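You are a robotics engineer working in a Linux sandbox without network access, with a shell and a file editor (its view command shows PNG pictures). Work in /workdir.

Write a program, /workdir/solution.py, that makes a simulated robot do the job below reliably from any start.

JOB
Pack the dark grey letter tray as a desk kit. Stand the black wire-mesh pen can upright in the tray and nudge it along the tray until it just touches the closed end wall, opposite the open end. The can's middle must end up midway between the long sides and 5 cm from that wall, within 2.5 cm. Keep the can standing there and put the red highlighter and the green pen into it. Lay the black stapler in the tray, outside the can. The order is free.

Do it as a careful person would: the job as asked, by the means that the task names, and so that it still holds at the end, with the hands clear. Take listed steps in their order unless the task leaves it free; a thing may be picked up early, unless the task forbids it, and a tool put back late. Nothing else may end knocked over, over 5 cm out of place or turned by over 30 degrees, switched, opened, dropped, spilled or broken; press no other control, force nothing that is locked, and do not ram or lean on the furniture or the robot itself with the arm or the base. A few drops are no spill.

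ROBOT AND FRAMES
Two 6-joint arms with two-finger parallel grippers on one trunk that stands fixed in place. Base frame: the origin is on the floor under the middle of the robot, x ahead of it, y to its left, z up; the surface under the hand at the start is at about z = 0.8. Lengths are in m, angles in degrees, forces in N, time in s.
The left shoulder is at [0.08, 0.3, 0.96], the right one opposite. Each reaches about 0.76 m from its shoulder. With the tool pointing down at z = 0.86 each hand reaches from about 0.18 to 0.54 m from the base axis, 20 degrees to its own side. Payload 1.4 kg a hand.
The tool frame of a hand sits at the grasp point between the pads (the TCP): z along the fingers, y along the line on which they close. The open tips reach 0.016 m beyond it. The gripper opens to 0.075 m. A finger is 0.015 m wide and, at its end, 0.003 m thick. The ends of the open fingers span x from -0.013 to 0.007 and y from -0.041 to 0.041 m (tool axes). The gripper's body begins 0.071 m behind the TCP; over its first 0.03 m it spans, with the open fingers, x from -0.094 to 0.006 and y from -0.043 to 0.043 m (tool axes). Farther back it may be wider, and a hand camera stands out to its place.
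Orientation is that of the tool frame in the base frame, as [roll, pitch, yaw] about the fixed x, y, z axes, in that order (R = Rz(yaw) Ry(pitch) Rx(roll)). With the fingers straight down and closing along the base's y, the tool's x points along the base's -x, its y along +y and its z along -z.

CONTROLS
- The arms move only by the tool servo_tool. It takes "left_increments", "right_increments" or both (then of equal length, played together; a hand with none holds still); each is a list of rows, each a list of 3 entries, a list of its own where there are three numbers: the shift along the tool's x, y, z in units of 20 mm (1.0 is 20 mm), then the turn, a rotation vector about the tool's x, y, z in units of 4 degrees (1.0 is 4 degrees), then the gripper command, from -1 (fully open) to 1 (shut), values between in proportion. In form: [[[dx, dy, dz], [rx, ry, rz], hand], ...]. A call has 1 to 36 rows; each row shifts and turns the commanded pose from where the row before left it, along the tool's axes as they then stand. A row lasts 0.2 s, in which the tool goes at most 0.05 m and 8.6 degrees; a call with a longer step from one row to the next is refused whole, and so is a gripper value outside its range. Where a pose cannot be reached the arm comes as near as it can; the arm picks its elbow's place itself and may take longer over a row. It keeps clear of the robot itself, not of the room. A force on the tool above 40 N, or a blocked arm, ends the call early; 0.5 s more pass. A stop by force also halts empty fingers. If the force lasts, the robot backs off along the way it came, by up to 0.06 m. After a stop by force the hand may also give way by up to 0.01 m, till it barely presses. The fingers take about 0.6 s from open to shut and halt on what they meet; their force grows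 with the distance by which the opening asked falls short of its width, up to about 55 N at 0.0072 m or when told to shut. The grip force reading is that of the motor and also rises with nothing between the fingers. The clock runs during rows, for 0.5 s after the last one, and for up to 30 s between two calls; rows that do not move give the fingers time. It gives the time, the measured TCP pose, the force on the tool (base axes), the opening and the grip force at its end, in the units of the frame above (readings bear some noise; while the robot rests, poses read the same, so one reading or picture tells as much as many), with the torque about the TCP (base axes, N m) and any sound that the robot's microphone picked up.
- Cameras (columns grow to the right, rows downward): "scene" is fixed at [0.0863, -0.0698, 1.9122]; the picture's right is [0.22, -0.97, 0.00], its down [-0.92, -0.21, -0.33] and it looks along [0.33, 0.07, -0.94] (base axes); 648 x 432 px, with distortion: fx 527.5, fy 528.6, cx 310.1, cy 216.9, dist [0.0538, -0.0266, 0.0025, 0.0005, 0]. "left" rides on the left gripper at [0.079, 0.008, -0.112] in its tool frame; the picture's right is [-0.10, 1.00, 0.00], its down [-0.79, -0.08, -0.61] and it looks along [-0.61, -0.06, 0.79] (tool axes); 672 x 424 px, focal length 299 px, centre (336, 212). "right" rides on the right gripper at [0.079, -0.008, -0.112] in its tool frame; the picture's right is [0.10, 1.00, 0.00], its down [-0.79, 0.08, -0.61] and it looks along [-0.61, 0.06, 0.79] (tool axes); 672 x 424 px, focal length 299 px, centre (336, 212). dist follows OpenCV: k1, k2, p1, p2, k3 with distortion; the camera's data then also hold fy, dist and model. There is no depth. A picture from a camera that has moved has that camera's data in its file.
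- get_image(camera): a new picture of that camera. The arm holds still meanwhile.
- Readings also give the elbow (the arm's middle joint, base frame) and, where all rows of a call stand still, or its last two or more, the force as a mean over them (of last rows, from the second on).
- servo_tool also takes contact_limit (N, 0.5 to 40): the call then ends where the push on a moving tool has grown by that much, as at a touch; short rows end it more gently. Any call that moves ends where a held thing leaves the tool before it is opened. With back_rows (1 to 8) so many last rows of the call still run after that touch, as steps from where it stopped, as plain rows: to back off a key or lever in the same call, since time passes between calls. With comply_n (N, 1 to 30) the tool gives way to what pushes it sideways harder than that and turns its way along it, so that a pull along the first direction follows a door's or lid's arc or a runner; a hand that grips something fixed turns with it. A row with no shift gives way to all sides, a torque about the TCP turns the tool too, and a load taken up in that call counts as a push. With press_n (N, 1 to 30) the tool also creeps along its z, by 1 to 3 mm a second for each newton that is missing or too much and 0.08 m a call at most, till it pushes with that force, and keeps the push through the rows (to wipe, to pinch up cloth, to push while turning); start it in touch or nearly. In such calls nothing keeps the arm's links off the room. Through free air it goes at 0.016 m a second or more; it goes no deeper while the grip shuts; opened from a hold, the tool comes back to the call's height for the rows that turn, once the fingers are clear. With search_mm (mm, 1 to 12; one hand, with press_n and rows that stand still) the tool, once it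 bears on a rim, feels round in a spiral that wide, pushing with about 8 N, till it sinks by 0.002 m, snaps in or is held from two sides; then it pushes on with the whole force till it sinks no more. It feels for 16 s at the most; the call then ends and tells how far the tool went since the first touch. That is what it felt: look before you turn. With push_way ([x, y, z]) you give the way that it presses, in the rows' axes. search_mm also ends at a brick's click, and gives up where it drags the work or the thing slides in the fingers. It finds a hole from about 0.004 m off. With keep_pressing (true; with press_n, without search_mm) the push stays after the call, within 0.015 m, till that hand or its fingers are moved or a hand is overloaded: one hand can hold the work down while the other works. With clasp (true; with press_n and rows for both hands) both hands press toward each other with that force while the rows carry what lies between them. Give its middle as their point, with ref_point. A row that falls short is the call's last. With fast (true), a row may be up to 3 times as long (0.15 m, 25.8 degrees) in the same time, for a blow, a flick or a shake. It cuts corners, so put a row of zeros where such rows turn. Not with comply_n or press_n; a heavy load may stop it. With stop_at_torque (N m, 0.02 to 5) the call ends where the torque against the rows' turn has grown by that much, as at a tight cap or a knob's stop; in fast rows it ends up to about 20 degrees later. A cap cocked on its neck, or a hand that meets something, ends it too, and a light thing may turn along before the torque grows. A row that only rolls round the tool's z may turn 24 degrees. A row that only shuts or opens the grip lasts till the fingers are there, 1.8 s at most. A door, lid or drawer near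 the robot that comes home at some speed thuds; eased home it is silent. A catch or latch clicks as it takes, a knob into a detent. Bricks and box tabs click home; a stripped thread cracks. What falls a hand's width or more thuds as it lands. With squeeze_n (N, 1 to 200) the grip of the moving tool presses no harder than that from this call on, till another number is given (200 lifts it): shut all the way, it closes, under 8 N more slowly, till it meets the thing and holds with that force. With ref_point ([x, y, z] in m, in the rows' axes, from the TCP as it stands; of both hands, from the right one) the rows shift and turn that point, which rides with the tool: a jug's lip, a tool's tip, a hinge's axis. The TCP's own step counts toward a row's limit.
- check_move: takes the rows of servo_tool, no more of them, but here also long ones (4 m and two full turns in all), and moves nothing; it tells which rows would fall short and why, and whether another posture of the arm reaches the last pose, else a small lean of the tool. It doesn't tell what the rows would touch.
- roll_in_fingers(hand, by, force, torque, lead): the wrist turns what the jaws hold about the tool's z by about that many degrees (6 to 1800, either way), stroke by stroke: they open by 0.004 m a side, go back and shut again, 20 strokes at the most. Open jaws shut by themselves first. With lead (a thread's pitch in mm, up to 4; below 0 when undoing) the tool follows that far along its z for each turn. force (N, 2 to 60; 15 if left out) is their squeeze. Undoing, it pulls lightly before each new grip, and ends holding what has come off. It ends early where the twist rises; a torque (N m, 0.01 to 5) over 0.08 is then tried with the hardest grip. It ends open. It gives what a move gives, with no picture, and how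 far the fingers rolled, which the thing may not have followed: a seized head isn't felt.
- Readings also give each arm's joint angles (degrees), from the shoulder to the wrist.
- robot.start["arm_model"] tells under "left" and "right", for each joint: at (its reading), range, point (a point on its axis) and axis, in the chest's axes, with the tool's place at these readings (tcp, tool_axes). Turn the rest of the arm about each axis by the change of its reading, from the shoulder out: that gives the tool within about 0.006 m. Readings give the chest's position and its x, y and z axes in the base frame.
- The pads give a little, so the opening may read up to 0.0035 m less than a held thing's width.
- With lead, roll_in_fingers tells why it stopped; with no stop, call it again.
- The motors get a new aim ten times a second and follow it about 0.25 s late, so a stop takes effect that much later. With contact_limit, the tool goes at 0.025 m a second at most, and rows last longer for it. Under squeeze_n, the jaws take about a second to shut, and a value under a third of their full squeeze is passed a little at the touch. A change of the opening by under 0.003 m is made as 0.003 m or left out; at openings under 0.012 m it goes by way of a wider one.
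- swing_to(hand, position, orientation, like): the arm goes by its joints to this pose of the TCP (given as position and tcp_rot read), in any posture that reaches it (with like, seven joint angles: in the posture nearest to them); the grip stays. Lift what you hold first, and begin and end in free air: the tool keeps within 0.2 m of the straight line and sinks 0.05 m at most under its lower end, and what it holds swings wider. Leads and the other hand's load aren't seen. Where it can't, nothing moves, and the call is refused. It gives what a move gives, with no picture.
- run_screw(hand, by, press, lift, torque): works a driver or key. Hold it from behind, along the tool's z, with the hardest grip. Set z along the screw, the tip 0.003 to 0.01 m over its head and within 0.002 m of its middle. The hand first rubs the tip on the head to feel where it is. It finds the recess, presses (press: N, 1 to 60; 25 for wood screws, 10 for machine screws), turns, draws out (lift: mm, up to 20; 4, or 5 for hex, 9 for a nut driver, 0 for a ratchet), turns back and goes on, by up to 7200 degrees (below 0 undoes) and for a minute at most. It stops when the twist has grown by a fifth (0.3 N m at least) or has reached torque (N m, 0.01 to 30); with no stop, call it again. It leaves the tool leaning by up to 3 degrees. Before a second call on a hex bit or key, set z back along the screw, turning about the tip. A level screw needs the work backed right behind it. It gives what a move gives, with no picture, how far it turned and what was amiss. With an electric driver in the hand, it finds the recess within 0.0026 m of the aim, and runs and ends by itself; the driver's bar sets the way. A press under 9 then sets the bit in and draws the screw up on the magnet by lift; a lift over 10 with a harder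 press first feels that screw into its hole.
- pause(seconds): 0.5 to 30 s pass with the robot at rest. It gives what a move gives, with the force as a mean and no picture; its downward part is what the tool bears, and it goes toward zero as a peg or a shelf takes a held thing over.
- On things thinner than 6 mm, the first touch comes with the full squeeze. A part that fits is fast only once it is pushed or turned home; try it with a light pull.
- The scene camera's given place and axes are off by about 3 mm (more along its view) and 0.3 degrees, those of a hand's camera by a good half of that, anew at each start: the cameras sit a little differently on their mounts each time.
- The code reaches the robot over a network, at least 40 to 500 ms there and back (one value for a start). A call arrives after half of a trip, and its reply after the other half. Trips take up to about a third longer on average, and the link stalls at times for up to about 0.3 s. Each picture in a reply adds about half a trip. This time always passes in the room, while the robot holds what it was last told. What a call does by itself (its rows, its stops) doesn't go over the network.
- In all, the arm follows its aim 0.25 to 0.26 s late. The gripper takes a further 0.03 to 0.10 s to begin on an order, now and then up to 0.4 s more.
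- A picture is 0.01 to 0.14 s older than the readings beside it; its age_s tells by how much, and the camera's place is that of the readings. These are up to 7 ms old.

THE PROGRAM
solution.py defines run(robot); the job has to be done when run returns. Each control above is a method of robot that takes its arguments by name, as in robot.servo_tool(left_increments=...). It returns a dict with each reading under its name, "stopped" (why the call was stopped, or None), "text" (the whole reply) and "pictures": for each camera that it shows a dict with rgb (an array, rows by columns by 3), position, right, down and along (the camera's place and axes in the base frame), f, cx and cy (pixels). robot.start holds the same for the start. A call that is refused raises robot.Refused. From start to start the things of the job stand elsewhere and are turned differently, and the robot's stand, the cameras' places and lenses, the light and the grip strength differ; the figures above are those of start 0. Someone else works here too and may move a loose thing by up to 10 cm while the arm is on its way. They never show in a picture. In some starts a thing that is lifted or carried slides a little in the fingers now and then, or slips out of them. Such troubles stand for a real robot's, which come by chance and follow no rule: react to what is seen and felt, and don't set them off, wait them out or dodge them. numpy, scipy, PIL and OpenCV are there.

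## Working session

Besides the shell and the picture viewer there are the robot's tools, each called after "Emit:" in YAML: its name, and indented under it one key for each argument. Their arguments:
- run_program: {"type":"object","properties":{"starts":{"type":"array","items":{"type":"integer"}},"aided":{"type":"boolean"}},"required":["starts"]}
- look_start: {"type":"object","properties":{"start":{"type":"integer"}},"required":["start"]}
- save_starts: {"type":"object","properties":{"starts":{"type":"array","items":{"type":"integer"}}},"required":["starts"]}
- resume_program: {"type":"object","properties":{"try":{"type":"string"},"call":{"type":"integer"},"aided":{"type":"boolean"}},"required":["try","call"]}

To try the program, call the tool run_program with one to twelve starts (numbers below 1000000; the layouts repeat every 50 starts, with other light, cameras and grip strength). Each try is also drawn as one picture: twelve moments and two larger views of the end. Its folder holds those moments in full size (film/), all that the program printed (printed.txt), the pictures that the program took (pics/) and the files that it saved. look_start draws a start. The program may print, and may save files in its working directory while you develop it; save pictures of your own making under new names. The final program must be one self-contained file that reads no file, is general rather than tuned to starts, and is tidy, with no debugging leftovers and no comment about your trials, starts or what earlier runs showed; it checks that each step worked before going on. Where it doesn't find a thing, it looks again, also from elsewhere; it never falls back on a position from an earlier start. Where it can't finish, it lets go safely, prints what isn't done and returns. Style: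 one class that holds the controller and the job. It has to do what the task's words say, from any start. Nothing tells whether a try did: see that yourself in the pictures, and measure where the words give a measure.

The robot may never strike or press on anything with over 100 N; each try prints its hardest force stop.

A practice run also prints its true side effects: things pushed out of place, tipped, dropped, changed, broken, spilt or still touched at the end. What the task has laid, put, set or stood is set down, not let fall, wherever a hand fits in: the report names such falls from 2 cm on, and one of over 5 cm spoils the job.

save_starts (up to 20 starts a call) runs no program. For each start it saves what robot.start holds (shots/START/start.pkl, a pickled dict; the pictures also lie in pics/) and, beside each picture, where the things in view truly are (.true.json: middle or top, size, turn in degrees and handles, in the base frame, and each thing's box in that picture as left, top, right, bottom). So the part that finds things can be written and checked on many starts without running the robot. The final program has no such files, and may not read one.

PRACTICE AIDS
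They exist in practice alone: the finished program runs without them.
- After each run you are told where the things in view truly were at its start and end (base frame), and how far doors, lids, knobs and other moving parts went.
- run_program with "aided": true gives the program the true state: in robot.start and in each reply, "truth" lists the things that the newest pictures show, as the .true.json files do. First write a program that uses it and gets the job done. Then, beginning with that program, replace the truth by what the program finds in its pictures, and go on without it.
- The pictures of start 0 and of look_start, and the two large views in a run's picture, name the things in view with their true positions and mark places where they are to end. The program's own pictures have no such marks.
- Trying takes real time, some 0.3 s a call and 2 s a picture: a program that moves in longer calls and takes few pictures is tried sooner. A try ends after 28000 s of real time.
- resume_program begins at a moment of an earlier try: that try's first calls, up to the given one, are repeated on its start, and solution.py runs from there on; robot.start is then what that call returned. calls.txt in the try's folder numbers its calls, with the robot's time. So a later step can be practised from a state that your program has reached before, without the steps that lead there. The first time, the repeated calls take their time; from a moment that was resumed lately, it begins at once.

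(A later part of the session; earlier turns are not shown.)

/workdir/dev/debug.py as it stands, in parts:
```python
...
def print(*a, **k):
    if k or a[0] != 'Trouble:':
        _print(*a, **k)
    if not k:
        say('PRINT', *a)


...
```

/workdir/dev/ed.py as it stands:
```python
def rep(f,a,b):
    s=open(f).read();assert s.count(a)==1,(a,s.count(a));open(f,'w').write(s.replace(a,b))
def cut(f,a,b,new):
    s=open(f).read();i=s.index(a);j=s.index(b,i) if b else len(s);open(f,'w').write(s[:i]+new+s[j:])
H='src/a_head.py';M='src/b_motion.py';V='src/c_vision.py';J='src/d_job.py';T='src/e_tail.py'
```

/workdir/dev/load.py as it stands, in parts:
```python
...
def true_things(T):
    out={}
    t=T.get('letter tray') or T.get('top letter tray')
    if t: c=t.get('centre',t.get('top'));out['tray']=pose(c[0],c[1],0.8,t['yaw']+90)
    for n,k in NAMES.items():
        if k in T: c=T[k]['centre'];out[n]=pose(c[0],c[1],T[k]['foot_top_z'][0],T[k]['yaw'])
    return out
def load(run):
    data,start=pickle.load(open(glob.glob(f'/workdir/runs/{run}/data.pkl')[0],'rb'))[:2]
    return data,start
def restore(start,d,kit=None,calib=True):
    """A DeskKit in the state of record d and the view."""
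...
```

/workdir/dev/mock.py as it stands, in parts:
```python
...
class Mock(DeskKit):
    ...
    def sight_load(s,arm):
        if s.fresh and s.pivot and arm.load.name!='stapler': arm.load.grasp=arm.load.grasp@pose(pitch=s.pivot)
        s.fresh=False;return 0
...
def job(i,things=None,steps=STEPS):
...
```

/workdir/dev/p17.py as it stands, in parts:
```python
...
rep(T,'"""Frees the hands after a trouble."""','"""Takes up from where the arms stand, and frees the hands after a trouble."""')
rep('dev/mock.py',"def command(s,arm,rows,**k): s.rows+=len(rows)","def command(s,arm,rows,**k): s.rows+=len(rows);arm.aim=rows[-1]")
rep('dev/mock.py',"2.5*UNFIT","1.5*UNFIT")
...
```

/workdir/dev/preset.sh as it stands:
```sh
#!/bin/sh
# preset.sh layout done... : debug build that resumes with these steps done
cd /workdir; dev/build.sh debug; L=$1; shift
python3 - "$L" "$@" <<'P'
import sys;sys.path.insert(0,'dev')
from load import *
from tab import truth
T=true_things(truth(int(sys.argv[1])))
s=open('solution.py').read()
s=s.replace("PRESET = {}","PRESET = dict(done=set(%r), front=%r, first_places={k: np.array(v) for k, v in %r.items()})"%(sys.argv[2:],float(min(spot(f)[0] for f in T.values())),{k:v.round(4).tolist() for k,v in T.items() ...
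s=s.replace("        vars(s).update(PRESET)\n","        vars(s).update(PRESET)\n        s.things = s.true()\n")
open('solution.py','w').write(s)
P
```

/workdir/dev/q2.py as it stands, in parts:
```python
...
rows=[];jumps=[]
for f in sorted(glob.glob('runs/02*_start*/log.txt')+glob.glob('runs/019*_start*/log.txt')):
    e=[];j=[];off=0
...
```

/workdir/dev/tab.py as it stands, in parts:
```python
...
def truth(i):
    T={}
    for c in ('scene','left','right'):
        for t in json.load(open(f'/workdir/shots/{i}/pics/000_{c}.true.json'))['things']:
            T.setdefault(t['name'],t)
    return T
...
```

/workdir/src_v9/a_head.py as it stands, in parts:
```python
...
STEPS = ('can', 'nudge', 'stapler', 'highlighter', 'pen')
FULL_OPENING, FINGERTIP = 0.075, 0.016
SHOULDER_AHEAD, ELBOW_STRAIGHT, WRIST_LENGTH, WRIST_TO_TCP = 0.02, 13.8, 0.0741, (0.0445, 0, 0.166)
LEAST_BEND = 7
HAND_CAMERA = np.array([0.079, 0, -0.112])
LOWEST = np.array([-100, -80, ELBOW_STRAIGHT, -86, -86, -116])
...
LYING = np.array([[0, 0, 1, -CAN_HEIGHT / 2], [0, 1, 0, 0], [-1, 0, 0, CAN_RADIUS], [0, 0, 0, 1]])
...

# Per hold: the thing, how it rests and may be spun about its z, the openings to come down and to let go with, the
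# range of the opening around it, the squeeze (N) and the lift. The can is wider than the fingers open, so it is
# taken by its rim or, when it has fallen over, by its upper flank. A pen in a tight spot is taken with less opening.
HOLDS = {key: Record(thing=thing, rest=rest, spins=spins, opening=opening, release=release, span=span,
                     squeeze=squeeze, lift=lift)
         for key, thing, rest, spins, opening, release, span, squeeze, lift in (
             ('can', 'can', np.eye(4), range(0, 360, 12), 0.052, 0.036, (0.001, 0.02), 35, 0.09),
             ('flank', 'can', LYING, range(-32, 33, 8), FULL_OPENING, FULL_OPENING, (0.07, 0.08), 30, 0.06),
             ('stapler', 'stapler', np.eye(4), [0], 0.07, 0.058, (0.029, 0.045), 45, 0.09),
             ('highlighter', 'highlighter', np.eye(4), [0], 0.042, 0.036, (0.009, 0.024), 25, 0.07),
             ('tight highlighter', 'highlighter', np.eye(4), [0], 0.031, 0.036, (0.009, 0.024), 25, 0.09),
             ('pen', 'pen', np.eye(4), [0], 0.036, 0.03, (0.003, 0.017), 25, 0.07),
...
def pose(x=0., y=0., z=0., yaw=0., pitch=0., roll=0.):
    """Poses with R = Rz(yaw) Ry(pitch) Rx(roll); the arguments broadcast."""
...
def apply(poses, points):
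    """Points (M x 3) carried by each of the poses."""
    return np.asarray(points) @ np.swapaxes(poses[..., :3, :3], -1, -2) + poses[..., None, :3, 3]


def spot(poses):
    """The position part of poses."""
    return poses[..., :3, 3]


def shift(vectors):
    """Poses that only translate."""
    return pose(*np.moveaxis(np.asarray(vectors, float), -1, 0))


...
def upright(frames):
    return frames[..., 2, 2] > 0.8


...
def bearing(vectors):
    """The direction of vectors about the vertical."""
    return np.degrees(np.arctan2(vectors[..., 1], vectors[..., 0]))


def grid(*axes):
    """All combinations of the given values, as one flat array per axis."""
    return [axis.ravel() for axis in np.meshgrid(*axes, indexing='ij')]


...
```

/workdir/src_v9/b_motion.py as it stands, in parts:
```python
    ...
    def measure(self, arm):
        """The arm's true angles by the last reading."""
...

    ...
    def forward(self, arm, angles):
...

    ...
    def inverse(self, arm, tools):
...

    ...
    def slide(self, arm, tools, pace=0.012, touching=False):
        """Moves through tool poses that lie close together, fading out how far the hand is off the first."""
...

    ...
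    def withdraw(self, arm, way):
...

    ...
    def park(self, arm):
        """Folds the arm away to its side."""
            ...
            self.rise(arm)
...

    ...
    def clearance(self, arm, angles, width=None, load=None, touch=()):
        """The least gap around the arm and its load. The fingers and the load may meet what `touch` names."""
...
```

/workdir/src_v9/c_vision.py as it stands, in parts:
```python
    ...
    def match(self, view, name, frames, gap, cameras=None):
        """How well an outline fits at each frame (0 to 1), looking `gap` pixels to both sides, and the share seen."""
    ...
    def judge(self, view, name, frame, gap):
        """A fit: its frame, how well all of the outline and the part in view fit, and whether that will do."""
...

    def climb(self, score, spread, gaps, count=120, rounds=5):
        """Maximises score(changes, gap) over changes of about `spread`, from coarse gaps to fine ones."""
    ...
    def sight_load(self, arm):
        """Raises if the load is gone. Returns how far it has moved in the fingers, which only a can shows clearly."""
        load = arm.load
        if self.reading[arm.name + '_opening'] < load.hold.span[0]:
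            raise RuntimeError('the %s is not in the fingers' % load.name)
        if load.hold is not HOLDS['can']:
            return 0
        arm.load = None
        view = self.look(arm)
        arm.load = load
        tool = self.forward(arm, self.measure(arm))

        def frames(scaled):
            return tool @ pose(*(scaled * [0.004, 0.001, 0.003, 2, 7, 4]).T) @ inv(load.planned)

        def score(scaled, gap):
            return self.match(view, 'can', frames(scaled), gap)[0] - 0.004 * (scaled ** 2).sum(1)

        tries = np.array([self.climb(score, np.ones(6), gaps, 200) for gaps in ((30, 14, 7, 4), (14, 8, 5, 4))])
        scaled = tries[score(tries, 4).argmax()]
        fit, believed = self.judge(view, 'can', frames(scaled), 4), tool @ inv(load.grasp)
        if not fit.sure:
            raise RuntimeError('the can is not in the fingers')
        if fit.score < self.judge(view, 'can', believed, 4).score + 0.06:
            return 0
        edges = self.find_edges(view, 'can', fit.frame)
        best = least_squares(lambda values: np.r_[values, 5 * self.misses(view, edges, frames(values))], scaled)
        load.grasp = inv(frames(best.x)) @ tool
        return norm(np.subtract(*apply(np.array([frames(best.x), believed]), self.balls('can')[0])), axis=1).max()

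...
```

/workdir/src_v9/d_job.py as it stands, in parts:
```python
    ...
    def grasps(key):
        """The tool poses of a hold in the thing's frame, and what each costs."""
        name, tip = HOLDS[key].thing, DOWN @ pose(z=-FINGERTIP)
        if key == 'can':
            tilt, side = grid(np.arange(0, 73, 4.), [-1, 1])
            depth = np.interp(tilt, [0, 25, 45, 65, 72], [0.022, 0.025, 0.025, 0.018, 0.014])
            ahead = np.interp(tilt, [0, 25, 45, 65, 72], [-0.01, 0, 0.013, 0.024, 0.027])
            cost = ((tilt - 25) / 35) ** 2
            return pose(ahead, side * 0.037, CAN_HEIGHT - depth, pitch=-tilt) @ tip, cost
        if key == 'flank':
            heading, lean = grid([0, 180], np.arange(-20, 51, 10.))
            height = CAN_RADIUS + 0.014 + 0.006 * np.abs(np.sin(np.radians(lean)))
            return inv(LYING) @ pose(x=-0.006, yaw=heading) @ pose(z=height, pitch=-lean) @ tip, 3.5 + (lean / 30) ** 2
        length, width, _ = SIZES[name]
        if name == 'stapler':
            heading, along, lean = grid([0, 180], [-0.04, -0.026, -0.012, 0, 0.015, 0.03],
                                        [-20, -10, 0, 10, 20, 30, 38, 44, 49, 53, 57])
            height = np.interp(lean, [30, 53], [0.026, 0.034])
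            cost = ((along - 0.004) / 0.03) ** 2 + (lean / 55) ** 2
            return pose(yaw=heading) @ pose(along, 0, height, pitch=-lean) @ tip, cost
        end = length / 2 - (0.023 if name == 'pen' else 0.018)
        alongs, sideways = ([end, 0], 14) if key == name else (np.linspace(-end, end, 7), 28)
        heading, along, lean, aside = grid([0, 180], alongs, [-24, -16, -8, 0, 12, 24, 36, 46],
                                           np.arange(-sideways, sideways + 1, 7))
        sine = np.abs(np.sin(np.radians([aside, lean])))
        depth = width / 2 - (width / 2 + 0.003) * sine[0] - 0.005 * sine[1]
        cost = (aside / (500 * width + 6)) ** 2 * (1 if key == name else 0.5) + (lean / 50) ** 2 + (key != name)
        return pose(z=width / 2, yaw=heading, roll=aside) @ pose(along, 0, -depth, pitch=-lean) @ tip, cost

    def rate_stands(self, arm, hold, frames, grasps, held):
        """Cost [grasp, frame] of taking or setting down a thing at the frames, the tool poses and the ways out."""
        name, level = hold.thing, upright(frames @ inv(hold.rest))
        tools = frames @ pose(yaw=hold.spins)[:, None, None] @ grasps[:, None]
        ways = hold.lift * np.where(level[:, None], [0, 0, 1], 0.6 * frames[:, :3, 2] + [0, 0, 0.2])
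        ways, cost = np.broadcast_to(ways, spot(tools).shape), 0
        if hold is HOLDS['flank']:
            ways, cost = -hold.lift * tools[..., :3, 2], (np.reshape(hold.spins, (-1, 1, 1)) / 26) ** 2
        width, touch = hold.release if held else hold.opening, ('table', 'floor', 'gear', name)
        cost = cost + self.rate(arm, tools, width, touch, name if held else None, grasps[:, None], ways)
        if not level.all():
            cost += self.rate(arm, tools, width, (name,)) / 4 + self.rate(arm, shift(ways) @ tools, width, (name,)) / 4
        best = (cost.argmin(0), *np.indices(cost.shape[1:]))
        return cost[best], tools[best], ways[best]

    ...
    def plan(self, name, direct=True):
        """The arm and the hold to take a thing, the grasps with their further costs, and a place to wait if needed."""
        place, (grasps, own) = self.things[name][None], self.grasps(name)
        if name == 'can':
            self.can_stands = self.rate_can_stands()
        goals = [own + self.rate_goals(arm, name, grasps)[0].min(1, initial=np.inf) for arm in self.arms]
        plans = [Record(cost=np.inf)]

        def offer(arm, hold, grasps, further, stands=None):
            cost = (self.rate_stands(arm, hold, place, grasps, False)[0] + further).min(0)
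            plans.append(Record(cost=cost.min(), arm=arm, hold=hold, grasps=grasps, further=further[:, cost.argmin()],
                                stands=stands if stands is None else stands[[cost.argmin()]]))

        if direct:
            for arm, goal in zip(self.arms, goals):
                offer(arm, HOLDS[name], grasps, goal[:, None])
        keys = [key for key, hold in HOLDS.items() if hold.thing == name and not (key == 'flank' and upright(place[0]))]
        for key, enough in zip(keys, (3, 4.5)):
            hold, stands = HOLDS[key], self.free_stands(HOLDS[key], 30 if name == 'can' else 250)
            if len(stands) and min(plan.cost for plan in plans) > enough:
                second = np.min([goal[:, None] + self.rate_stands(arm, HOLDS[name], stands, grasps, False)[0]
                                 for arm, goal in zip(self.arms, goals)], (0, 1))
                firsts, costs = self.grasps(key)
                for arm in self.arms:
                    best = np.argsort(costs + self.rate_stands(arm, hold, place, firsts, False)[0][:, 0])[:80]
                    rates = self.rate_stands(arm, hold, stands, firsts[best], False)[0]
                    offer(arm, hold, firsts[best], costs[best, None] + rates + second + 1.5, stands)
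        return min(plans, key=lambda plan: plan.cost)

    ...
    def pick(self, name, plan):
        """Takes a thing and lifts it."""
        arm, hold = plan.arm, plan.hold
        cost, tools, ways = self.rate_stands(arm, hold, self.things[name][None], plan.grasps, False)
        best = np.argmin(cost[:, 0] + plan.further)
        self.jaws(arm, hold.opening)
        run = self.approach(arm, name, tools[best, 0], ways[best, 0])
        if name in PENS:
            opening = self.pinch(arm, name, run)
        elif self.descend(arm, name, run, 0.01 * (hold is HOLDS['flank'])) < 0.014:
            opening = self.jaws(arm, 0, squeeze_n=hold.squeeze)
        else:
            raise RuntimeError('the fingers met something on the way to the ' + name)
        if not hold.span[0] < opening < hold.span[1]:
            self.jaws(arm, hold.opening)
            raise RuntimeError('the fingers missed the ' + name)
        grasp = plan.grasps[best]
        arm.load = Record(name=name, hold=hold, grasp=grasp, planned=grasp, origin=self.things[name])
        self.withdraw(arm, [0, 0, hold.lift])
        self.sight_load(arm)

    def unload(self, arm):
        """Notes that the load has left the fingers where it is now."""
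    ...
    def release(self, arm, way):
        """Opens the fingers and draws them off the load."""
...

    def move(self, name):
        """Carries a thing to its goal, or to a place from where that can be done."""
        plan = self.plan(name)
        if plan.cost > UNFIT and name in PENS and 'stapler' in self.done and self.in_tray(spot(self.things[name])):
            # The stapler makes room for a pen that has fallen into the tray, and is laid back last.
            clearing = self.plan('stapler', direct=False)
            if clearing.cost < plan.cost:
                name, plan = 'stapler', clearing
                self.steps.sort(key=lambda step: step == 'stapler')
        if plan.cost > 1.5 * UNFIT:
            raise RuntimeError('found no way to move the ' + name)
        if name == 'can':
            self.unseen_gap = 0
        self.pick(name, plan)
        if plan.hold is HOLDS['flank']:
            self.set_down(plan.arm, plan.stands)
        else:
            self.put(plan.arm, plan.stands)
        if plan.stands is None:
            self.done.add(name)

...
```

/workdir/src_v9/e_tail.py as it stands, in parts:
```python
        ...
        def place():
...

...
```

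View /workdir/dev/o.png

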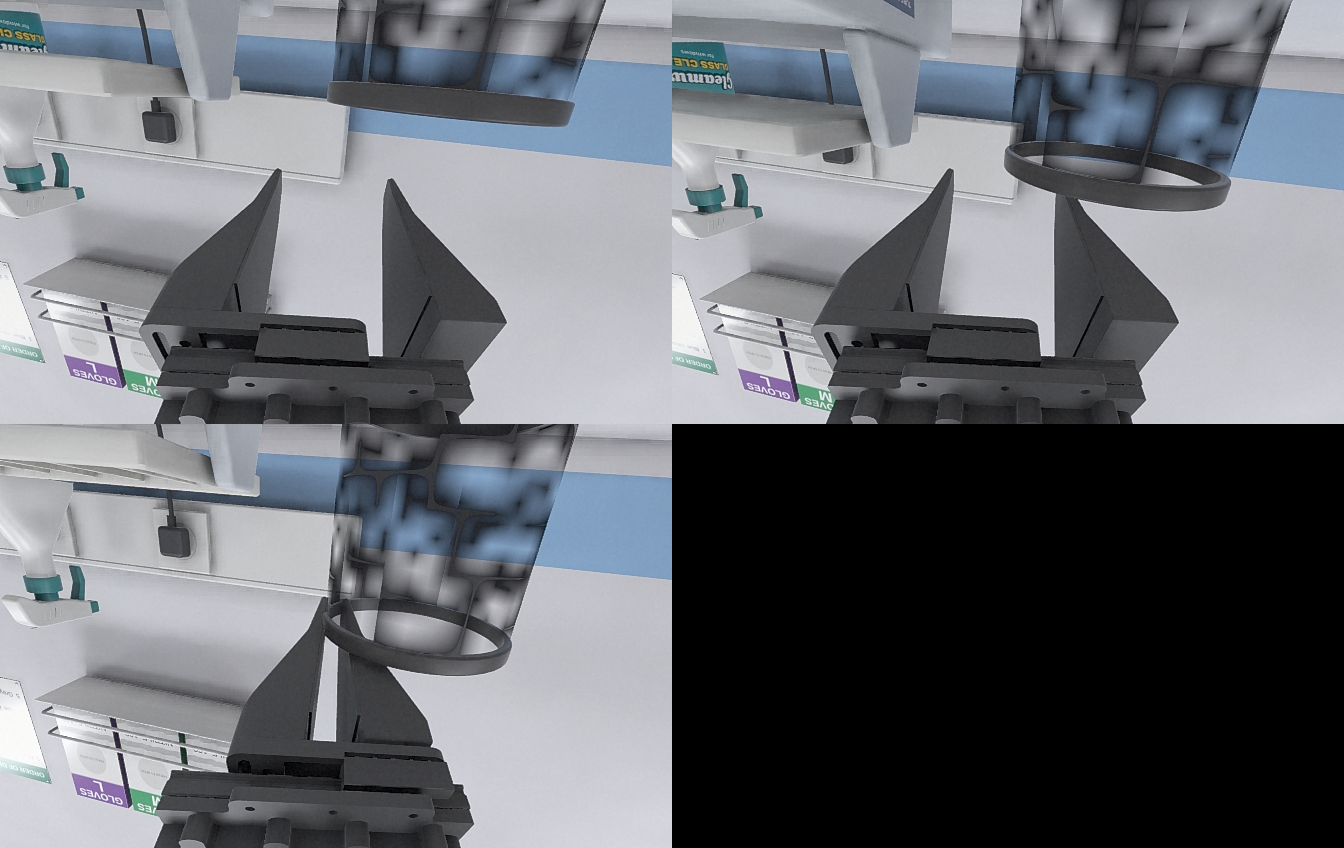

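```bash
cd /workdir/dev && export OMP_NUM_THREADS=1 OPENBLAS_NUM_THREADS=1 && cat mock.py m2.py tab.py | head -120; cat > cl.py <<'P'
from load import *
from tab import truth
rows=[]
for L in range(40):
    try: T=true_things(truth(L))
    except Exception as e: continue
    c=spot(T['can']); d=min(norm(c[:2]-[0.08,0.3]),norm(c[:2]-[0.08,-0.3]))
    rows.append((round(d,3),L,c[:2].round(3)))
for r in sorted(rows,key=lambda r:-r[0])[:16]: print(r)
P
python3 cl.py
```

```text
import sys,time,pickle;sys.path.insert(0,'/workdir/dev')
from load import *
from tab import truth,start
class Mock(DeskKit):
    pivot=0;flank=False
    def command(s,arm,rows,**k): s.rows+=len(rows);arm.aim=rows[-1]
    def measure(s,arm): return arm.angles.copy() if hasattr(arm,'angles') else DeskKit.measure(s,arm)
    def jaws(s,arm,w,**k): arm.width=w;return (0.07 if s.flank else 0.006) if s.cur=='can' else SIZES[s.cur][1]
    def sight(s,arm,target,**k): return Record(fits={})
    def refine(s,*a): return Record(seen=0,score=0)
    def look(s,arm=None):
        v=DeskKit.look(s,arm)
        if arm: v.mount=s.mounts[arm.name];v.hidden=s.masks[arm.name].copy()
        return v
    def sight_load(s,arm):
        if s.fresh and s.pivot and arm.load.name!='stapler': arm.load.grasp=arm.load.grasp@pose(pitch=s.pivot)
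        s.fresh=False;return 0
    def choose_place(s,arm,stands,*a):
        t,w=DeskKit.choose_place(s,arm,stands,*a);f=t@inv(arm.load.grasp)
        s.o+=f' L{np.degrees(np.arccos(min(f[2,2],1))):.0f}' if arm.load.name not in PENS else ''
        s.o+=f' g{s.clearance(arm,s.inverse(arm,t)[None],arm.load.hold.release,touch=("table","floor","pens"))[0]*1e3:.0f} r{s.leeway(arm,t):.0f}' if stands is None else ''
        return t,w
    def push_can(s,p,start): s.push=p;DeskKit.push_can(s,p,start)
def kit(i,things=None):
    st=start(i%40);s=Mock(Record(start=st,get_image=lambda camera:st));s.rows=0;s.things=things or true_things(truth(i));s.o=f'{i:2d} '
    vs={a.name:DeskKit.look(s,a) for a in s.arms};s.mounts={k:v.mount for k,v in vs.items()};s.masks={k:v.hidden for k,v in vs.items()}
    s.front=min(spot(s.things[n])[0] for n in SIZES);s.first_places=dict(s.things);s.map_clutter(s.look())
    for a in s.arms: s.park(a)
    return s
def move(s,n):
    s.cur=n;s.o+='|'+n[:3]
    for k in range(4):
        p=s.plan(n)
        if p.cost>1.5*UNFIT: raise RuntimeError('no way')
        s.o+=f' {p.arm.name[0]}{p.cost:.1f}';s.fresh=True;s.flank=p.hold is HOLDS['flank'];s.o+='F'*s.flank;s.pick(n,p);g=p.arm.load.grasp
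        s.o+=f'({np.degrees(np.arccos(-g[2,2])):.0f}'+(f',{(g@[0,0,FINGERTIP,1])[0]*g[1,1]*1e3:.0f})' if n=='stapler' else ')');(s.set_down if s.flank else s.put)(p.arm,p.stands)
        s.park(p.arm)
        if p.stands is None: s.done.add(n);break
    else: s.o+=' LOOP'
def job(i,things=None,steps=STEPS):
    s=kit(i,things);t0=time.time()
    for n in steps:
        try:
            if n=='nudge':
                s.cur='can';s.nudge();p=s.push;s.o+=f'|nudge {p.arm.name[0]}{p.cost:.1f}'
                for a in s.arms: s.park(a)
            else: move(s,n)
        except RuntimeError as e:
            s.o+=' FAIL '+str(e)
            for a in s.arms: a.load=None;a.angles=a.rest.copy()
    print(s.o,f't{time.time()-t0:.0f}',flush=True)
    return s
if __name__=='__main__':
    import os;Mock.pivot=float(os.environ.get('PIVOT',0))
    for i in map(int,sys.argv[1:]): job(i)
from mock import *
for i in map(int,sys.argv[1:]): job(i,steps=STEPS[:3])
import json,pickle,numpy as np,glob
def truth(i):
    T={}
    for c in ('scene','left','right'):
        for t in json.load(open(f'/workdir/shots/{i}/pics/000_{c}.true.json'))['things']:
            T.setdefault(t['name'],t)
    return T
def start(i): return pickle.load(open(f'/workdir/shots/{i}/start.pkl','rb'))
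if __name__=='__main__':
  names=set()
  for i in range(40):
    T=truth(i); names|=set(T)
    s=start(i)
    o=f'{i:2d} '
    for n in ('top letter tray','pen pot','highlighter','pen','stapler','keyboard','tube rocker'):
        if n in T: t=T[n]; o+=f"{n[:4]} {t['centre'][0]:.3f},{t['centre'][1]:+.3f},{t['yaw']:+4.0f} | "
        else: o+=n[:4]+' ------------------ | '
    p=s['pictures']['scene']
    print(o,np.round(p['position'],2),p['f'],p['rgb'].shape[:2])
  print(names)
  for n in ('top letter tray','pen pot','highlighter','pen','stapler'):
    print(n,set((tuple(truth(i)[n]['size']),tuple(truth(i)[n]['foot_top_z'])) for i in range(40) if n in truth(i)))
(np.float64(0.71), 6, array([ 0.789, -0.258]))
(np.float64(0.683), 15, array([ 0.759, -0.226]))
(np.float64(0.678), 3, array([ 0.69 , -0.003]))
(np.float64(0.666), 22, array([ 0.705, -0.07 ]))
(np.float64(0.659), 18, array([ 0.727, -0.173]))
(np.float64(0.652), 33, array([0.689, 0.066]))
(np.float64(0.64), 27, array([0.69 , 0.108]))
(np.float64(0.634), 2, array([ 0.679, -0.093]))
(np.float64(0.632), 5, array([ 0.702, -0.19 ]))
(np.float64(0.628), 25, array([0.643, 0.021]))
(np.float64(0.626), 1, array([ 0.693, -0.175]))
(np.float64(0.624), 36, array([ 0.684, -0.145]))
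(np.float64(0.623), 17, array([ 0.679, -0.128]))
(np.float64(0.621), 30, array([ 0.689, -0.177]))
(np.float64(0.593), 32, array([ 0.642, -0.11 ]))
(np.float64(0.587), 9, array([ 0.656, -0.186]))
```

```bash
cd /workdir/dev && export OMP_NUM_THREADS=1 OPENBLAS_NUM_THREADS=1 && cat > m3.py <<'P'
from mock import *
for i in map(int,sys.argv[1:]): job(i,steps=STEPS[:1])
P
(python3 m3.py 6 15 3 22 18 33 27 > a.txt &  python3 m3.py 2 5 25 1 36 17 30 32 > b.txt; wait); cat a.txt b.txt; cd ..; for f in runs/0{1[5-9],2[0-9]}_*/log.txt; do grep -m1 -H "  load #.* can " $f; done | sed 's/runs\///; s/\/log.txt//; s/change.*before//; s/after.*//' | awk '{n=$1; sub(/.*start/,"",n); sub(/:/,"",n); print n%50, $0}' | sort -n | awk '$1==6||$1==15||$1==3||$1==22||$1==18||$1==33||$1==27||$1==2||$1==5||$1==25||$1==1||$1==36'
```

```text
 6 |can r4.0(72) L0 g21 r35 t5
15 |can r2.2(60) L4 g30 r10 t5
 3 |can l1.6(60) L0 g44 r35 t4
22 |can r3.3(56) L0 l0.7(48) L0 g20 r15 t11
18 |can r3.2(52) L0 l0.7(52) L0 g45 r14 t11
33 |can l1.2(52) L4 g20 r68 t5
27 |can l0.7(48) L0 g20 r72 t5
 2 |can r2.4(48) L0 l0.4(44) L0 g30 r16 t9
 5 |can r1.1(52) L4 g25 r13 t5
25 |can l0.4(44) L0 g28 r46 t4
 1 |can r0.7(48) L0 g22 r15 t6
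36 |can r2.4(44) L0 l0.6(48) L0 g45 r10 t11
17 |can r0.6(44) L0 g25 r15 t6
30 |can r0.6(48) L0 g25 r13 t6
32 |can l2.5(64) L0 g23 r60 t4
1 023_start51:  load #36 can 0.17/0.5  held-err [4 -0 -3] tilt 4/4 
2 018_start52:  load #36 can 0.60/0.5  held-err [-5 -4 -0] tilt 8/8 
2 029_start152:  load #37 can 0.12/0.5  held-err [-1 4 -1] tilt 2/4 
5 018_start5:  load #36 can 0.11/0.5  held-err [4 -1 -5] tilt 1/2 
6 028_start106:  load #37 can 0.18/0.5  held-err [-19 10 3] tilt 0/10 
6 029_start106:  load #36 can 0.14/0.4  held-err [-13 7 8] tilt 0/0 
15 029_start165:  load #37 can 0.09/0.5  held-err [4 9 1] tilt 1/5 
18 018_start18:  load #36 can 0.02/0.5  held-err [-3 -7 -1] tilt 4/6 
22 018_start22:  load #37 can 0.17/0.5  held-err [-2 7 -6] tilt 8/18 
25 026_start25:  load #37 can 0.01/0.5  held-err [11 -0 -9] tilt 3/7 
25 029_start175:  load #37 can 0.10/0.5  held-err [7 -8 -4] tilt 4/5 
27 022_start27:  load #37 can -0.10/0.5  held-err [6 2 -10] tilt 4/5 
27 026_start77:  load #37 can 0.07/0.5  held-err [14 -2 -27] tilt 27/44 
33 022_start33:  load #37 can 0.33/0.5  held-err [-4 -1 2] tilt 4/8 
36 023_start36:  load #36 can 0.16/0.5  held-err [5 4 -2] tilt 8/9 
36 026_start36:  load #36 can 0.07/0.5  held-err [12 6 -16] tilt 3/5 
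```

```bash
cd /workdir/dev && export OMP_NUM_THREADS=1 OPENBLAS_NUM_THREADS=1 && cat > sl.py <<'P'
from load import *
import os
def fitload(s,arm,view,load,spread,climbs):
    tool=s.forward(arm,s.measure(arm))
    frames=lambda x: tool@pose(*(x*spread).T)@inv(load.planned)
    score=lambda x,gap: s.match(view,'can',frames(x),gap)[0]-0.004*(x**2).sum(1)
    tries=np.array([s.climb(score,np.full(6,size),gaps,200) for size,gaps in climbs])
    x=tries[score(tries,4).argmax()]
    return s.judge(view,'can',frames(x),4),x*spread
V=[([0.004,0.001,0.003,2,7,4],((1,(30,14,7,4)),(1,(14,8,5,4)))),
   ([0.004,0.001,0.003,2,7,4],((2.5,(40,20,10,6,4)),(1,(30,14,7,4)),(1,(14,8,5,4)))),
   ([0.005,0.0015,0.005,3,8,4],((2,(40,20,10,6,4)),(1,(30,14,7,4)),(0.7,(14,8,5,4))))]
for run in sys.argv[1:]:
  for f in sorted(glob.glob(f'/workdir/runs/{run}*/data.pkl')):
    name=f.split('/')[3];data,start=load(name)
    for d in data:
        if d['tag']!='sight_load' or 'pen pot' not in d['truth']: continue
        s,arm,view=restore(start,d);L=Record(**d['held']);t=d['truth']['pen pot'];o=f"{name} #{d['call']} t{np.degrees(np.arccos(-L.planned[2,2])):.0f}"
        for spread,climbs in V:
            fit,x=fitload(s,arm,view,L,np.array(spread),climbs)
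            e=apply(fit.frame,[[0,0,0.049]])[0]-t['centre']
            o+=f" | {fit.score:.2f} e{norm(e)*1e3:2.0f} tilt {np.degrees(np.arccos(fit.frame[2,2].clip(-1,1))):2.0f}/{t['tilt']}"
        print(o,flush=True)
P
(python3 sl.py 028 029_start10 029_start11 029_start12 029_start15 > a.txt & python3 sl.py 026 029_start16 029_start17 029_start18 > b.txt; wait); cat a.txt b.txt
```

```text
028_start106 #37 t72 | 0.34 e10 tilt 12/10 | 0.53 e 7 tilt  9/10 | 0.57 e 7 tilt  9/10
028_start106 #43 t72 | 0.61 e 7 tilt 15/17 | 0.61 e 7 tilt 15/17 | 0.70 e 6 tilt 14/17
028_start106 #49 t72 | 0.29 e29 tilt  9/13 | 0.29 e29 tilt  9/13 | 0.30 e28 tilt  9/13
028_start106 #55 t72 | 0.34 e20 tilt 14/28 | 0.47 e10 tilt 30/28 | 0.53 e25 tilt 14/28
028_start106 #86 t68 | 0.62 e 5 tilt  4/4 | 0.62 e 5 tilt  4/4 | 0.63 e 6 tilt  4/4
028_start106 #92 t68 | 0.59 e 4 tilt  1/1 | 0.59 e 4 tilt  1/1 | 0.60 e 4 tilt  0/1
028_start113 #36 t44 | 0.51 e 7 tilt  4/14 | 0.56 e10 tilt  6/14 | 0.59 e13 tilt  3/14
028_start113 #42 t44 | 0.56 e 9 tilt  2/8 | 0.57 e 9 tilt  3/8 | 0.66 e17 tilt  5/8
028_start113 #210 t52 | 0.51 e 7 tilt 91/89 | 0.51 e 7 tilt 91/89 | 0.52 e 7 tilt 91/89
028_start113 #217 t52 | 0.64 e 6 tilt  2/4 | 0.64 e 6 tilt  2/4 | 0.65 e 6 tilt  2/4
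028_start126 #36 t48 | 0.73 e12 tilt  2/1 | 0.73 e12 tilt  2/1 | 0.74 e13 tilt  2/1
028_start126 #42 t48 | 0.62 e 6 tilt  8/6 | 0.62 e 6 tilt  7/6 | 0.62 e 6 tilt  7/6
029_start106 #36 t72 | 0.18 e26 tilt  2/0 | 0.15 e11 tilt 10/0 | 0.18 e27 tilt  2/0
029_start113 #36 t48 | 0.48 e 6 tilt  3/7 | 0.41 e 9 tilt  3/7 | 0.54 e13 tilt  2/7
029_start113 #42 t48 | 0.62 e11 tilt  4/2 | 0.62 e11 tilt  4/2 | 0.61 e15 tilt  4/2
029_start113 #48 t48 | 0.50 e11 tilt  1/6 | 0.50 e11 tilt  1/6 | 0.52 e13 tilt  1/6
029_start126 #36 t44 | 0.62 e 7 tilt  1/2 | 0.63 e 7 tilt  1/2 | 0.64 e 8 tilt  1/2
029_start126 #42 t44 | 0.71 e 9 tilt  6/8 | 0.71 e 9 tilt  6/8 | 0.72 e 9 tilt  6/8
029_start152 #37 t48 | 0.58 e 5 tilt  6/4 | 0.63 e 6 tilt  6/4 | 0.60 e 5 tilt  6/4
029_start152 #43 t48 | 0.60 e 7 tilt  1/2 | 0.59 e 7 tilt  1/2 | 0.59 e 7 tilt  1/2
029_start152 #77 t40 | 0.64 e 8 tilt  3/1 | 0.64 e 8 tilt  3/1 | 0.66 e 5 tilt  2/1
029_start152 #83 t40 | 0.76 e 4 tilt  9/7 | 0.77 e 4 tilt  9/7 | 0.77 e 3 tilt  9/7
029_start154 #36 t32 | 0.71 e 6 tilt 10/8 | 0.70 e 6 tilt 10/8 | 0.68 e 6 tilt  9/8
029_start154 #42 t32 | 0.76 e 7 tilt  1/2 | 0.74 e 6 tilt  2/2 | 0.79 e 8 tilt  1/2
029_start154 #67 t48 | 0.58 e 6 tilt  1/2 | 0.58 e 6 tilt  1/2 | 0.59 e 7 tilt  1/2
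029_start154 #73 t48 | 0.58 e 5 tilt  6/5 | 0.58 e 5 tilt  5/5 | 0.58 e 5 tilt  5/5
029_start158 #36 t60 | 0.49 e13 tilt  3/2 | 0.49 e13 tilt  3/2 | 0.55 e14 tilt  2/2
029_start158 #42 t60 | 0.59 e12 tilt 16/14 | 0.59 e12 tilt 16/14 | 0.59 e12 tilt 16/14
029_start159 #50 t56 | 0.58 e12 tilt  6/5 | 0.56 e15 tilt  5/5 | 0.56 e15 tilt  5/5
029_start159 #56 t56 | 0.52 e14 tilt  0/2 | 0.52 e15 tilt  0/2 | 0.52 e15 tilt  1/2
029_start159 #81 t60 | 0.64 e 8 tilt  1/0 | 0.64 e 8 tilt  1/0 | 0.65 e 8 tilt  1/0
029_start159 #87 t60 | 0.72 e 8 tilt  7/7 | 0.72 e 8 tilt  7/7 | 0.73 e 8 tilt  7/7
026_start25 #37 t44 | 0.55 e11 tilt  9/7 | 0.55 e11 tilt  9/7 | 0.58 e10 tilt  9/7
026_start25 #43 t44 | 0.59 e 7 tilt  3/3 | 0.57 e 7 tilt  3/3 | 0.60 e 7 tilt  4/3
026_start32 #36 t64 | 0.53 e12 tilt  7/7 | 0.53 e12 tilt  7/7 | 0.58 e12 tilt  7/7
026_start32 #42 t64 | 0.51 e 6 tilt  5/3 | 0.52 e 5 tilt  5/3 | 0.56 e 5 tilt  5/3
026_start32 #48 t64 | 0.58 e 8 tilt  2/1 | 0.59 e 8 tilt  2/1 | 0.61 e 6 tilt  1/1
026_start32 #54 t64 | 0.57 e 5 tilt  1/2 | 0.57 e 5 tilt  1/2 | 0.59 e 5 tilt  2/2
026_start34 #36 t36 | 0.70 e 2 tilt  1/2 | 0.70 e 2 tilt  1/2 | 0.70 e 2 tilt  1/2
026_start34 #42 t36 | 0.76 e 7 tilt 10/8 | 0.76 e 7 tilt 10/8 | 0.76 e 8 tilt 10/8
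026_start35 #36 t60 | 0.48 e 5 tilt  8/3 | 0.48 e 5 tilt  8/3 | 0.51 e 3 tilt  5/3
026_start35 #42 t60 | 0.59 e 6 tilt  4/6 | 0.61 e 6 tilt  5/6 | 0.62 e 6 tilt  5/6
026_start36 #36 t44 | 0.51 e15 tilt  6/5 | 0.51 e15 tilt  6/5 | 0.52 e14 tilt  5/5
026_start36 #42 t44 | 0.57 e10 tilt  1/3 | 0.57 e10 tilt  2/3 | 0.61 e 7 tilt  4/3
026_start36 #48 t44 | 0.56 e 6 tilt  1/2 | 0.57 e 5 tilt  1/2 | 0.57 e 3 tilt  0/2
026_start36 #73 t48 | 0.58 e 4 tilt  4/3 | 0.56 e 4 tilt  4/3 | 0.52 e 6 tilt  4/3
026_start36 #79 t48 | 0.45 e 9 tilt  7/7 | 0.46 e 9 tilt  8/7 | 0.50 e 8 tilt  7/7
026_start36 #85 t48 | 0.50 e 7 tilt  7/6 | 0.50 e 7 tilt  7/6 | 0.52 e 7 tilt  9/6
026_start37 #38 t24 | 0.70 e 5 tilt  4/4 | 0.70 e 5 tilt  3/4 | 0.70 e 8 tilt  3/4
026_start37 #44 t24 | 0.84 e 4 tilt  1/1 | 0.84 e 5 tilt  1/1 | 0.84 e 4 tilt  1/1
026_start38 #36 t52 | 0.67 e 5 tilt  8/9 | 0.67 e 5 tilt  8/9 | 0.67 e 5 tilt  8/9
026_start38 #42 t52 | 0.61 e 8 tilt  1/1 | 0.61 e 8 tilt  1/1 | 0.61 e 8 tilt  1/1
026_start39 #36 t32 | 0.79 e 4 tilt  5/4 | 0.79 e 4 tilt  5/4 | 0.79 e 3 tilt  5/4
026_start39 #42 t32 | 0.87 e 5 tilt 11/10 | 0.87 e 5 tilt 11/10 | 0.87 e 5 tilt 10/10
026_start74 #44 t28 | 0.77 e 6 tilt  2/1 | 0.77 e 5 tilt  2/1 | 0.77 e 6 tilt  2/1
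026_start74 #50 t28 | 0.68 e 6 tilt 10/8 | 0.70 e 6 tilt 10/8 | 0.71 e 6 tilt 11/8
026_start76 #86 t44 | 0.61 e18 tilt  2/3 | 0.61 e18 tilt  2/3 | 0.61 e18 tilt  2/3
026_start76 #92 t44 | 0.76 e22 tilt 10/9 | 0.75 e23 tilt 10/9 | 0.75 e23 tilt 10/9
026_start77 #37 t48 | 0.65 e14 tilt 42/44 | 0.70 e14 tilt 43/44 | 0.69 e13 tilt 43/44
026_start77 #43 t48 | 0.56 e 7 tilt 13/0 | 0.61 e13 tilt 14/0 | 0.68 e19 tilt 12/0
026_start78 #36 t24 | 0.68 e 6 tilt  2/3 | 0.68 e 6 tilt  2/3 | 0.69 e 6 tilt  2/3
026_start78 #42 t24 | 0.85 e 5 tilt  2/1 | 0.84 e 5 tilt  2/1 | 0.86 e 6 tilt  2/1
026_start78 #48 t24 | 0.87 e 7 tilt  0/1 | 0.86 e 7 tilt  0/1 | 0.89 e 8 tilt  0/1
029_start165 #37 t60 | 0.53 e 9 tilt  5/5 | 0.53 e 9 tilt  5/5 | 0.54 e10 tilt  5/5
029_start165 #43 t60 | 0.54 e 3 tilt 10/11 | 0.54 e 4 tilt 10/11 | 0.54 e 3 tilt 10/11
029_start167 #36 t44 | 0.71 e10 tilt 10/9 | 0.71 e10 tilt 10/9 | 0.71 e10 tilt 10/9
029_start167 #42 t44 | 0.67 e 9 tilt 14/13 | 0.67 e10 tilt 14/13 | 0.68 e11 tilt 14/13
029_start171 #36 t56 | 0.57 e 7 tilt  5/3 | 0.59 e 7 tilt  5/3 | 0.57 e 7 tilt  5/3
029_start171 #42 t56 | 0.69 e11 tilt 12/11 | 0.68 e11 tilt 12/11 | 0.69 e11 tilt 12/11
029_start175 #37 t44 | 0.57 e 4 tilt  7/5 | 0.57 e 4 tilt  7/5 | 0.58 e 3 tilt  7/5
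029_start175 #43 t44 | 0.61 e 7 tilt  2/2 | 0.61 e 7 tilt  2/2 | 0.62 e 7 tilt  2/2
029_start175 #49 t44 | 0.60 e 7 tilt  1/3 | 0.60 e 7 tilt  1/3 | 0.62 e 8 tilt  1/3
029_start182 #37 t60 | 0.69 e15 tilt 18/17 | 0.69 e15 tilt 18/17 | 0.70 e14 tilt 18/17
029_start182 #43 t60 | 0.76 e 7 tilt  3/4 | 0.76 e 7 tilt  3/4 | 0.77 e 8 tilt  3/4
```

```bash
cd /workdir && export OMP_NUM_THREADS=1 OPENBLAS_NUM_THREADS=1 && python3 - <<'P'
import sys;sys.path.insert(0,'dev')
from ed import *
rep(V,"""        if not fit.sure:
            raise RuntimeError('the can is not in the fingers')
        if fit.score < self.judge(view, 'can', believed, 4).score + 0.06:
""","""        if not fit.sure or fit.score < self.judge(view, 'can', believed, 4).score + 0.06:
""")
rep(J,'''        """Takes a thing and lifts it."""
''','''        """Shuts the fingers on a thing."""
''')
rep(J,"""        self.withdraw(arm, [0, 0, hold.lift])
        self.sight_load(arm)

""",'''
    def draw_near(self, arm):
        """Slides a can that the fingertips barely reach toward the arm, for a better hold. Returns whether it did."""
        load, tool = arm.load, self.forward(arm, arm.angles)
        if load.hold is not HOLDS['can'] or load.grasp[2, 2] < -0.42 or norm((spot(tool) - arm.root)[:2]) < 0.67:
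            return False
        length, turn = grid([0.1, 0.08, 0.06, 0.04], [0, -20, 20, -40, 40])
        share = np.linspace(0, 1, 12)[:, None]
        heights = np.interp(share, [0, 0.2, 0.8, 1], [0, 0.012, 0.012, 0.003])
        runs = shift(spot(pose(yaw=bearing(arm.root - spot(tool)) + turn) @ pose(share * length, 0, heights))) @ tool
        gaps = self.clearance(arm, self.inverse(arm, runs), touch=('table', 'floor', 'gear'))
        free = gaps.min(0) > min(gaps[0, 0], 0.02) - 0.003
        if free.any():
            self.slide(arm, runs[:, free.argmax()], 0.008)
            self.release(arm, [0, 0, load.hold.lift])
        return free.any()

''')
rep(J,"""        self.pick(name, plan)
        if plan.hold""","""        self.pick(name, plan)
        if self.draw_near(plan.arm):
            return
        self.withdraw(plan.arm, [0, 0, plan.hold.lift])
        self.sight_load(plan.arm)
        if plan.hold""")
rep('dev/mock.py',"s.pick(n,p);g=p.arm.load.grasp\n","s.pick(n,p);g=p.arm.load.grasp\n        if s.draw_near(p.arm): s.o+=f' DRAWN {spot(s.things[n])[:2]}';s.park(p.arm);continue\n        s.withdraw(p.arm,[0,0,p.hold.lift]);s.sight_load(p.arm)\n")
P
cd dev; cat > m4.py <<'P'
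from mock import *
for d in (0,0.008,0.016,0.024,0.032):
    T=true_things(truth(6));T['can']=pose(d)@T['can'];job(6,T,STEPS[:1])
for L,p in ((3,(0.73,-0.0)),(22,(0.745,-0.05)),(33,(0.75,0.05)),(1,(0.775,-0.175))):
    T=true_things(truth(L));T['can']=pose(*p,0.8);job(L,T,STEPS[:1])
P
python3 m4.py
```

```text
 6 |can r4.0 DRAWN [ 0.69  -0.269] r1.7(56) L4 g18 r13 t8
 6 |can r4.7 DRAWN [ 0.698 -0.269] r1.7(56) L4 g18 r13 t8
 6 |can FAIL no way t3
 6 |can FAIL no way t3
 6 |can FAIL no way t3
 3 |can l4.2 DRAWN [0.63  0.002] l0.7(52) L0 g45 r16 t9
22 |can r5.1 DRAWN [ 0.649 -0.079] l1.9(60) L0 g29 r16 t10
33 |can l4.4 DRAWN [0.65  0.045] l0.4(44) L0 g26 r63 t10
 1 |can r3.9 DRAWN [ 0.678 -0.197] r0.6(48) L0 g23 r9 t12
```

```bash
cd /workdir && export OMP_NUM_THREADS=1 OPENBLAS_NUM_THREADS=1 && python3 - <<'P'
import sys;sys.path.insert(0,'dev')
from ed import *
cut(H,"# Per hold:","             ('stapler', 'stapler', np.eye(4)",'''# Per hold: the thing, how it rests and may be spun about its z, the openings to come down and to let go with, the
# range of the opening around it, the squeeze (N) and the lift. The can is wider than the fingers open, so it is
# taken by its rim or, when it has fallen over or stands too far off for that, by its nearest flank. A pen in a
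# tight spot is taken with less opening.
HOLDS = {key: Record(thing=thing, rest=rest, spins=spins, opening=opening, release=release, span=span,
                     squeeze=squeeze, lift=lift, flank=opening == FULL_OPENING)
         for key, thing, rest, spins, opening, release, span, squeeze, lift in (
             ('can', 'can', np.eye(4), range(0, 360, 12), 0.052, 0.036, (0.001, 0.02), 35, 0.09),
             ('far can', 'can', np.eye(4), range(0, 360, 12), FULL_OPENING, FULL_OPENING, (0.07, 0.08), 30, 0.06),
             ('fallen can', 'can', LYING, range(-32, 33, 8), FULL_OPENING, FULL_OPENING, (0.07, 0.08), 30, 0.06),
''')
rep(J,"""        if key == 'flank':
""","""        if key == 'far can':
            tilt, height = grid(np.arange(48, 77, 4.), [0.045, 0.06, 0.075, 0.088])
            return pose(-0.016, 0, height, pitch=-tilt) @ tip, 4 + (height / 0.08) ** 2 + ((tilt - 76) / 30) ** 2
        if key == 'fallen can':
""")
rep(J,"""        ways, cost = np.broadcast_to(ways, spot(tools).shape), 0
        if hold is HOLDS['flank']:
            ways, cost = -hold.lift * tools[..., :3, 2], (np.reshape(hold.spins, (-1, 1, 1)) / 26) ** 2
""","""        ways = -hold.lift * tools[..., :3, 2] if hold.flank else np.broadcast_to(ways, spot(tools).shape)
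        cost = 0 if upright(hold.rest) else (np.reshape(hold.spins, (-1, 1, 1)) / 26) ** 2
""")
rep(J,"""        keys = [key for key, hold in HOLDS.items() if hold.thing == name and not (key == 'flank' and upright(place[0]))]
        for key, enough in zip(keys, (3, 4.5)):
""","""        others = [key for key, hold in HOLDS.items() if hold.thing == name and upright(hold.rest) == upright(place[0])]
        for key, enough in zip([name] + [key for key in others if key != name], (3, 4.5)):
""")
rep(J,"0.01 * (hold is HOLDS['flank'])","0.01 * hold.flank")
rep(J,"if plan.hold is HOLDS['flank']:","if plan.hold.flank:")
rep(J,"""        if load.hold is not HOLDS['can'] or load.grasp[2, 2] < -0.42 or norm((spot(tool) - arm.root)[:2]) < 0.67:
""","""        stretched = load.name == 'can' and load.grasp[2, 2] > -0.42 and norm((spot(tool) - arm.root)[:2]) > 0.67
        if not (load.hold is HOLDS['far can'] or load.hold is HOLDS['can'] and stretched):
""")
rep('dev/mock.py',"p.hold is HOLDS['flank']","p.hold.flank")
P
cd dev; cat > m4.py <<'P'
from mock import *
for d in (0,0.016,0.032,0.045,0.06):
    T=true_things(truth(6));T['can']=pose(d)@T['can'];job(6,T,STEPS[:1])
for L,p in ((3,(0.76,-0.0)),(22,(0.78,-0.05))):
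    T=true_things(truth(L));T['can']=pose(*p,0.8);job(L,T,STEPS[:1])
P
python3 m4.py
```

```text
 6 |can r4.0 DRAWN [ 0.69  -0.269] r1.7(56) L4 g18 r13 t8
 6 |can r6.9F FAIL the fingers missed the can t5
 6 |can r7.3F FAIL the fingers missed the can t5
 6 |can r7.6F FAIL the fingers missed the can t5
 6 |can FAIL no way t4
 3 |can r7.4F FAIL the fingers missed the can t7
22 |can r7.4F FAIL the fingers missed the can t7
```

```bash
cd /workdir && export OMP_NUM_THREADS=1 OPENBLAS_NUM_THREADS=1 && python3 - <<'P'
import sys;sys.path.insert(0,'dev')
from ed import *
cut(J,"        stretched = load.name","            return False\n        length, turn","""        if load.name != 'can' or not upright(load.origin) or norm((spot(load.origin) - arm.root)[:2]) < SURE_REACH:
""")
rep(H,"LEAST_BEND = 7\n","LEAST_BEND, SURE_REACH = 7, 0.69\n")
rep('dev/mock.py',"(0.07 if s.flank","(0.073 if s.flank")
P
cd dev; (python3 m4.py > a.txt & python3 m3.py 32 15 3 8 9 > b.txt; wait); cat a.txt b.txt; cd ..; dev/preset.sh 6; grep -n "^ *4[5-8]\b" runs/029_start106/calls.txt | cut -c1-160; head -3 runs/029_start106/calls.txt | cut -c1-200
```

```text
 6 |can r4.0 DRAWN [ 0.69  -0.269] r1.7(56) L4 g18 r13 t8
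 6 |can r6.9F DRAWN [ 0.714 -0.263] r1.7(56) L4 g18 r13 t10
 6 |can r7.3F DRAWN [ 0.731 -0.263] r1.8(56) L4 g18 r13 t10
 6 |can r7.6F DRAWN [ 0.744 -0.262] r1.8(56) L4 g18 r13 t10
 6 |can FAIL no way t4
 3 |can r7.4F DRAWN [ 0.676 -0.036] l1.7 DRAWN [0.585 0.007] l0.7(52) L0 g45 r16 t16
22 |can r7.4F DRAWN [ 0.694 -0.079] r2.9(52) L0 l0.7(48) L0 g20 r15 t19
32 |can l2.5 DRAWN [ 0.563 -0.048] l0.4(40) L0 g43 r15 t8
15 |can r2.2 DRAWN [ 0.66  -0.242] r1.9(60) L4 g30 r10 t9
 3 |can l1.6 DRAWN [0.591 0.012] l0.7(52) L0 g45 r16 t8
 8 |can r2.8(56) L8 g46 r5 t5
 9 |can r3.4(36) L0 l2.2(60) L4 g18 r13 t9
1833 solution.py
45:45 121.8 s servo_tool
46:46 129.5 s servo_tool
47:47 129.8 s get_image
48:48 141.3 s get_image
1 2.1 s servo_tool
2 6.5 s servo_tool
3 8.7 s servo_tool
```

```bash
cd /workdir && sed -i 's/LEAST_BEND, SURE_REACH = 7, 0.69/LEAST_BEND, SURE_REACH = 7, 0.71/' src/a_head.py && dev/preset.sh 6 && grep -n "^PRESET" solution.py | cut -c1-120
```

```text
1833 solution.py
1602:PRESET = dict(done=set([]), front=0.443, first_places={k: np.array(v) for k, v in {'tray': [[-0.788, -0.6157, 0.0, 
```

Emit:
resume_program:
  try: "029_start106"
  call: 46
  aided: true

```text
start 106: the program ran to its end; ended at 998 s after 336 calls; force stops 0; side effects: none; picture: runs/030_start106/film.png
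truly, at the start (base frame, m): pen pot middle [0.789, -0.258, 0.849], turned 173.0 degrees; letter tray top [0.759, 0.06, 0.804], turned 52.0 degrees; highlighter middle [0.494, -0.221, 0.808], turned -180.0 degrees; pen middle [0.498, -0.069, 0.805], turned -68.0 degrees; stapler middle [0.443, 0.065, 0.816], turned -1.0 degrees; folded cleaning cloth middle [0.498, -0.428, 0.803], its own corners [[0.416, -0.351, 0.801], [0.416, -0.358, 0.803], [0.42, -0.358, 0.804], [0.427, -0.354, 0.805]], 27% lying open; stapler arm middle [0.444, 0.065, 0.841], turned to -0.0 degrees (shut 0.0, open 9.0); keyboard middle [0.555, 0.51, 0.813], turned -88.0 degrees; sponge middle [0.67, -0.45, 0.816]; blood counter tube drawer middle [0.708, 0.56, 0.902], slid to 0.0 (shut 0.0, open 0.11); top letter tray middle [0.759, 0.06, 0.835], turned 52.0 degrees
truly, at the end (base frame, m): pen pot middle [0.659, 0.133, 0.853], turned -143.0 degrees; letter tray top [0.76, 0.061, 0.804], turned 52.0 degrees; highlighter middle [0.676, 0.131, 0.869], turned -56.0 degrees; pen middle [0.653, 0.131, 0.866], turned -146.0 degrees; stapler middle [0.71, 0.069, 0.82], turned 38.0 degrees; folded cleaning cloth middle [0.498, -0.428, 0.803], its own corners [[0.416, -0.351, 0.801], [0.416, -0.358, 0.803], [0.42, -0.358, 0.804], [0.427, -0.354, 0.805]], 27% lying open; keyboard middle [0.555, 0.51, 0.813], turned -88.0 degrees
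truly, parts that move: stapler arm turns from 0 (shut) to 9 (open) degrees: -0 at the start, -0 to -0 on the way, -0 at the end; blood counter tube drawer slides from 0 (shut) to 110 (open) mm: 0 at the start, 0 to 0 on the way, 0 at the end; tube rocker cradle turns from -22 (shut) to 22 (open) degrees: 0 at the start, 0 to 0 on the way, 0 at the end; tube rocker power switch turns from -12 (shut) to 12 (open) degrees: -12 at the start, -12 to -12 on the way, -12 at the end; bench disinfectant trigger turns from 0 (shut) to 20 (open) degrees: -0 at the start, -0 to -0 on the way, -0 at the end; blood counter clean key slides from 0 (shut) to 2 (open) mm: -0 at the start, -0 to -0 on the way, -0 at the end; blood counter control key slides from 0 (shut) to 2 (open) mm: -0 at the start, -0 to -0 on the way, -0 at the end; blood counter lyse feed arm turns from 0 (shut) to 90 (open) degrees: -0 at the start, -0 to -0 on the way, -0 at the end
The desk kit is packed.
```

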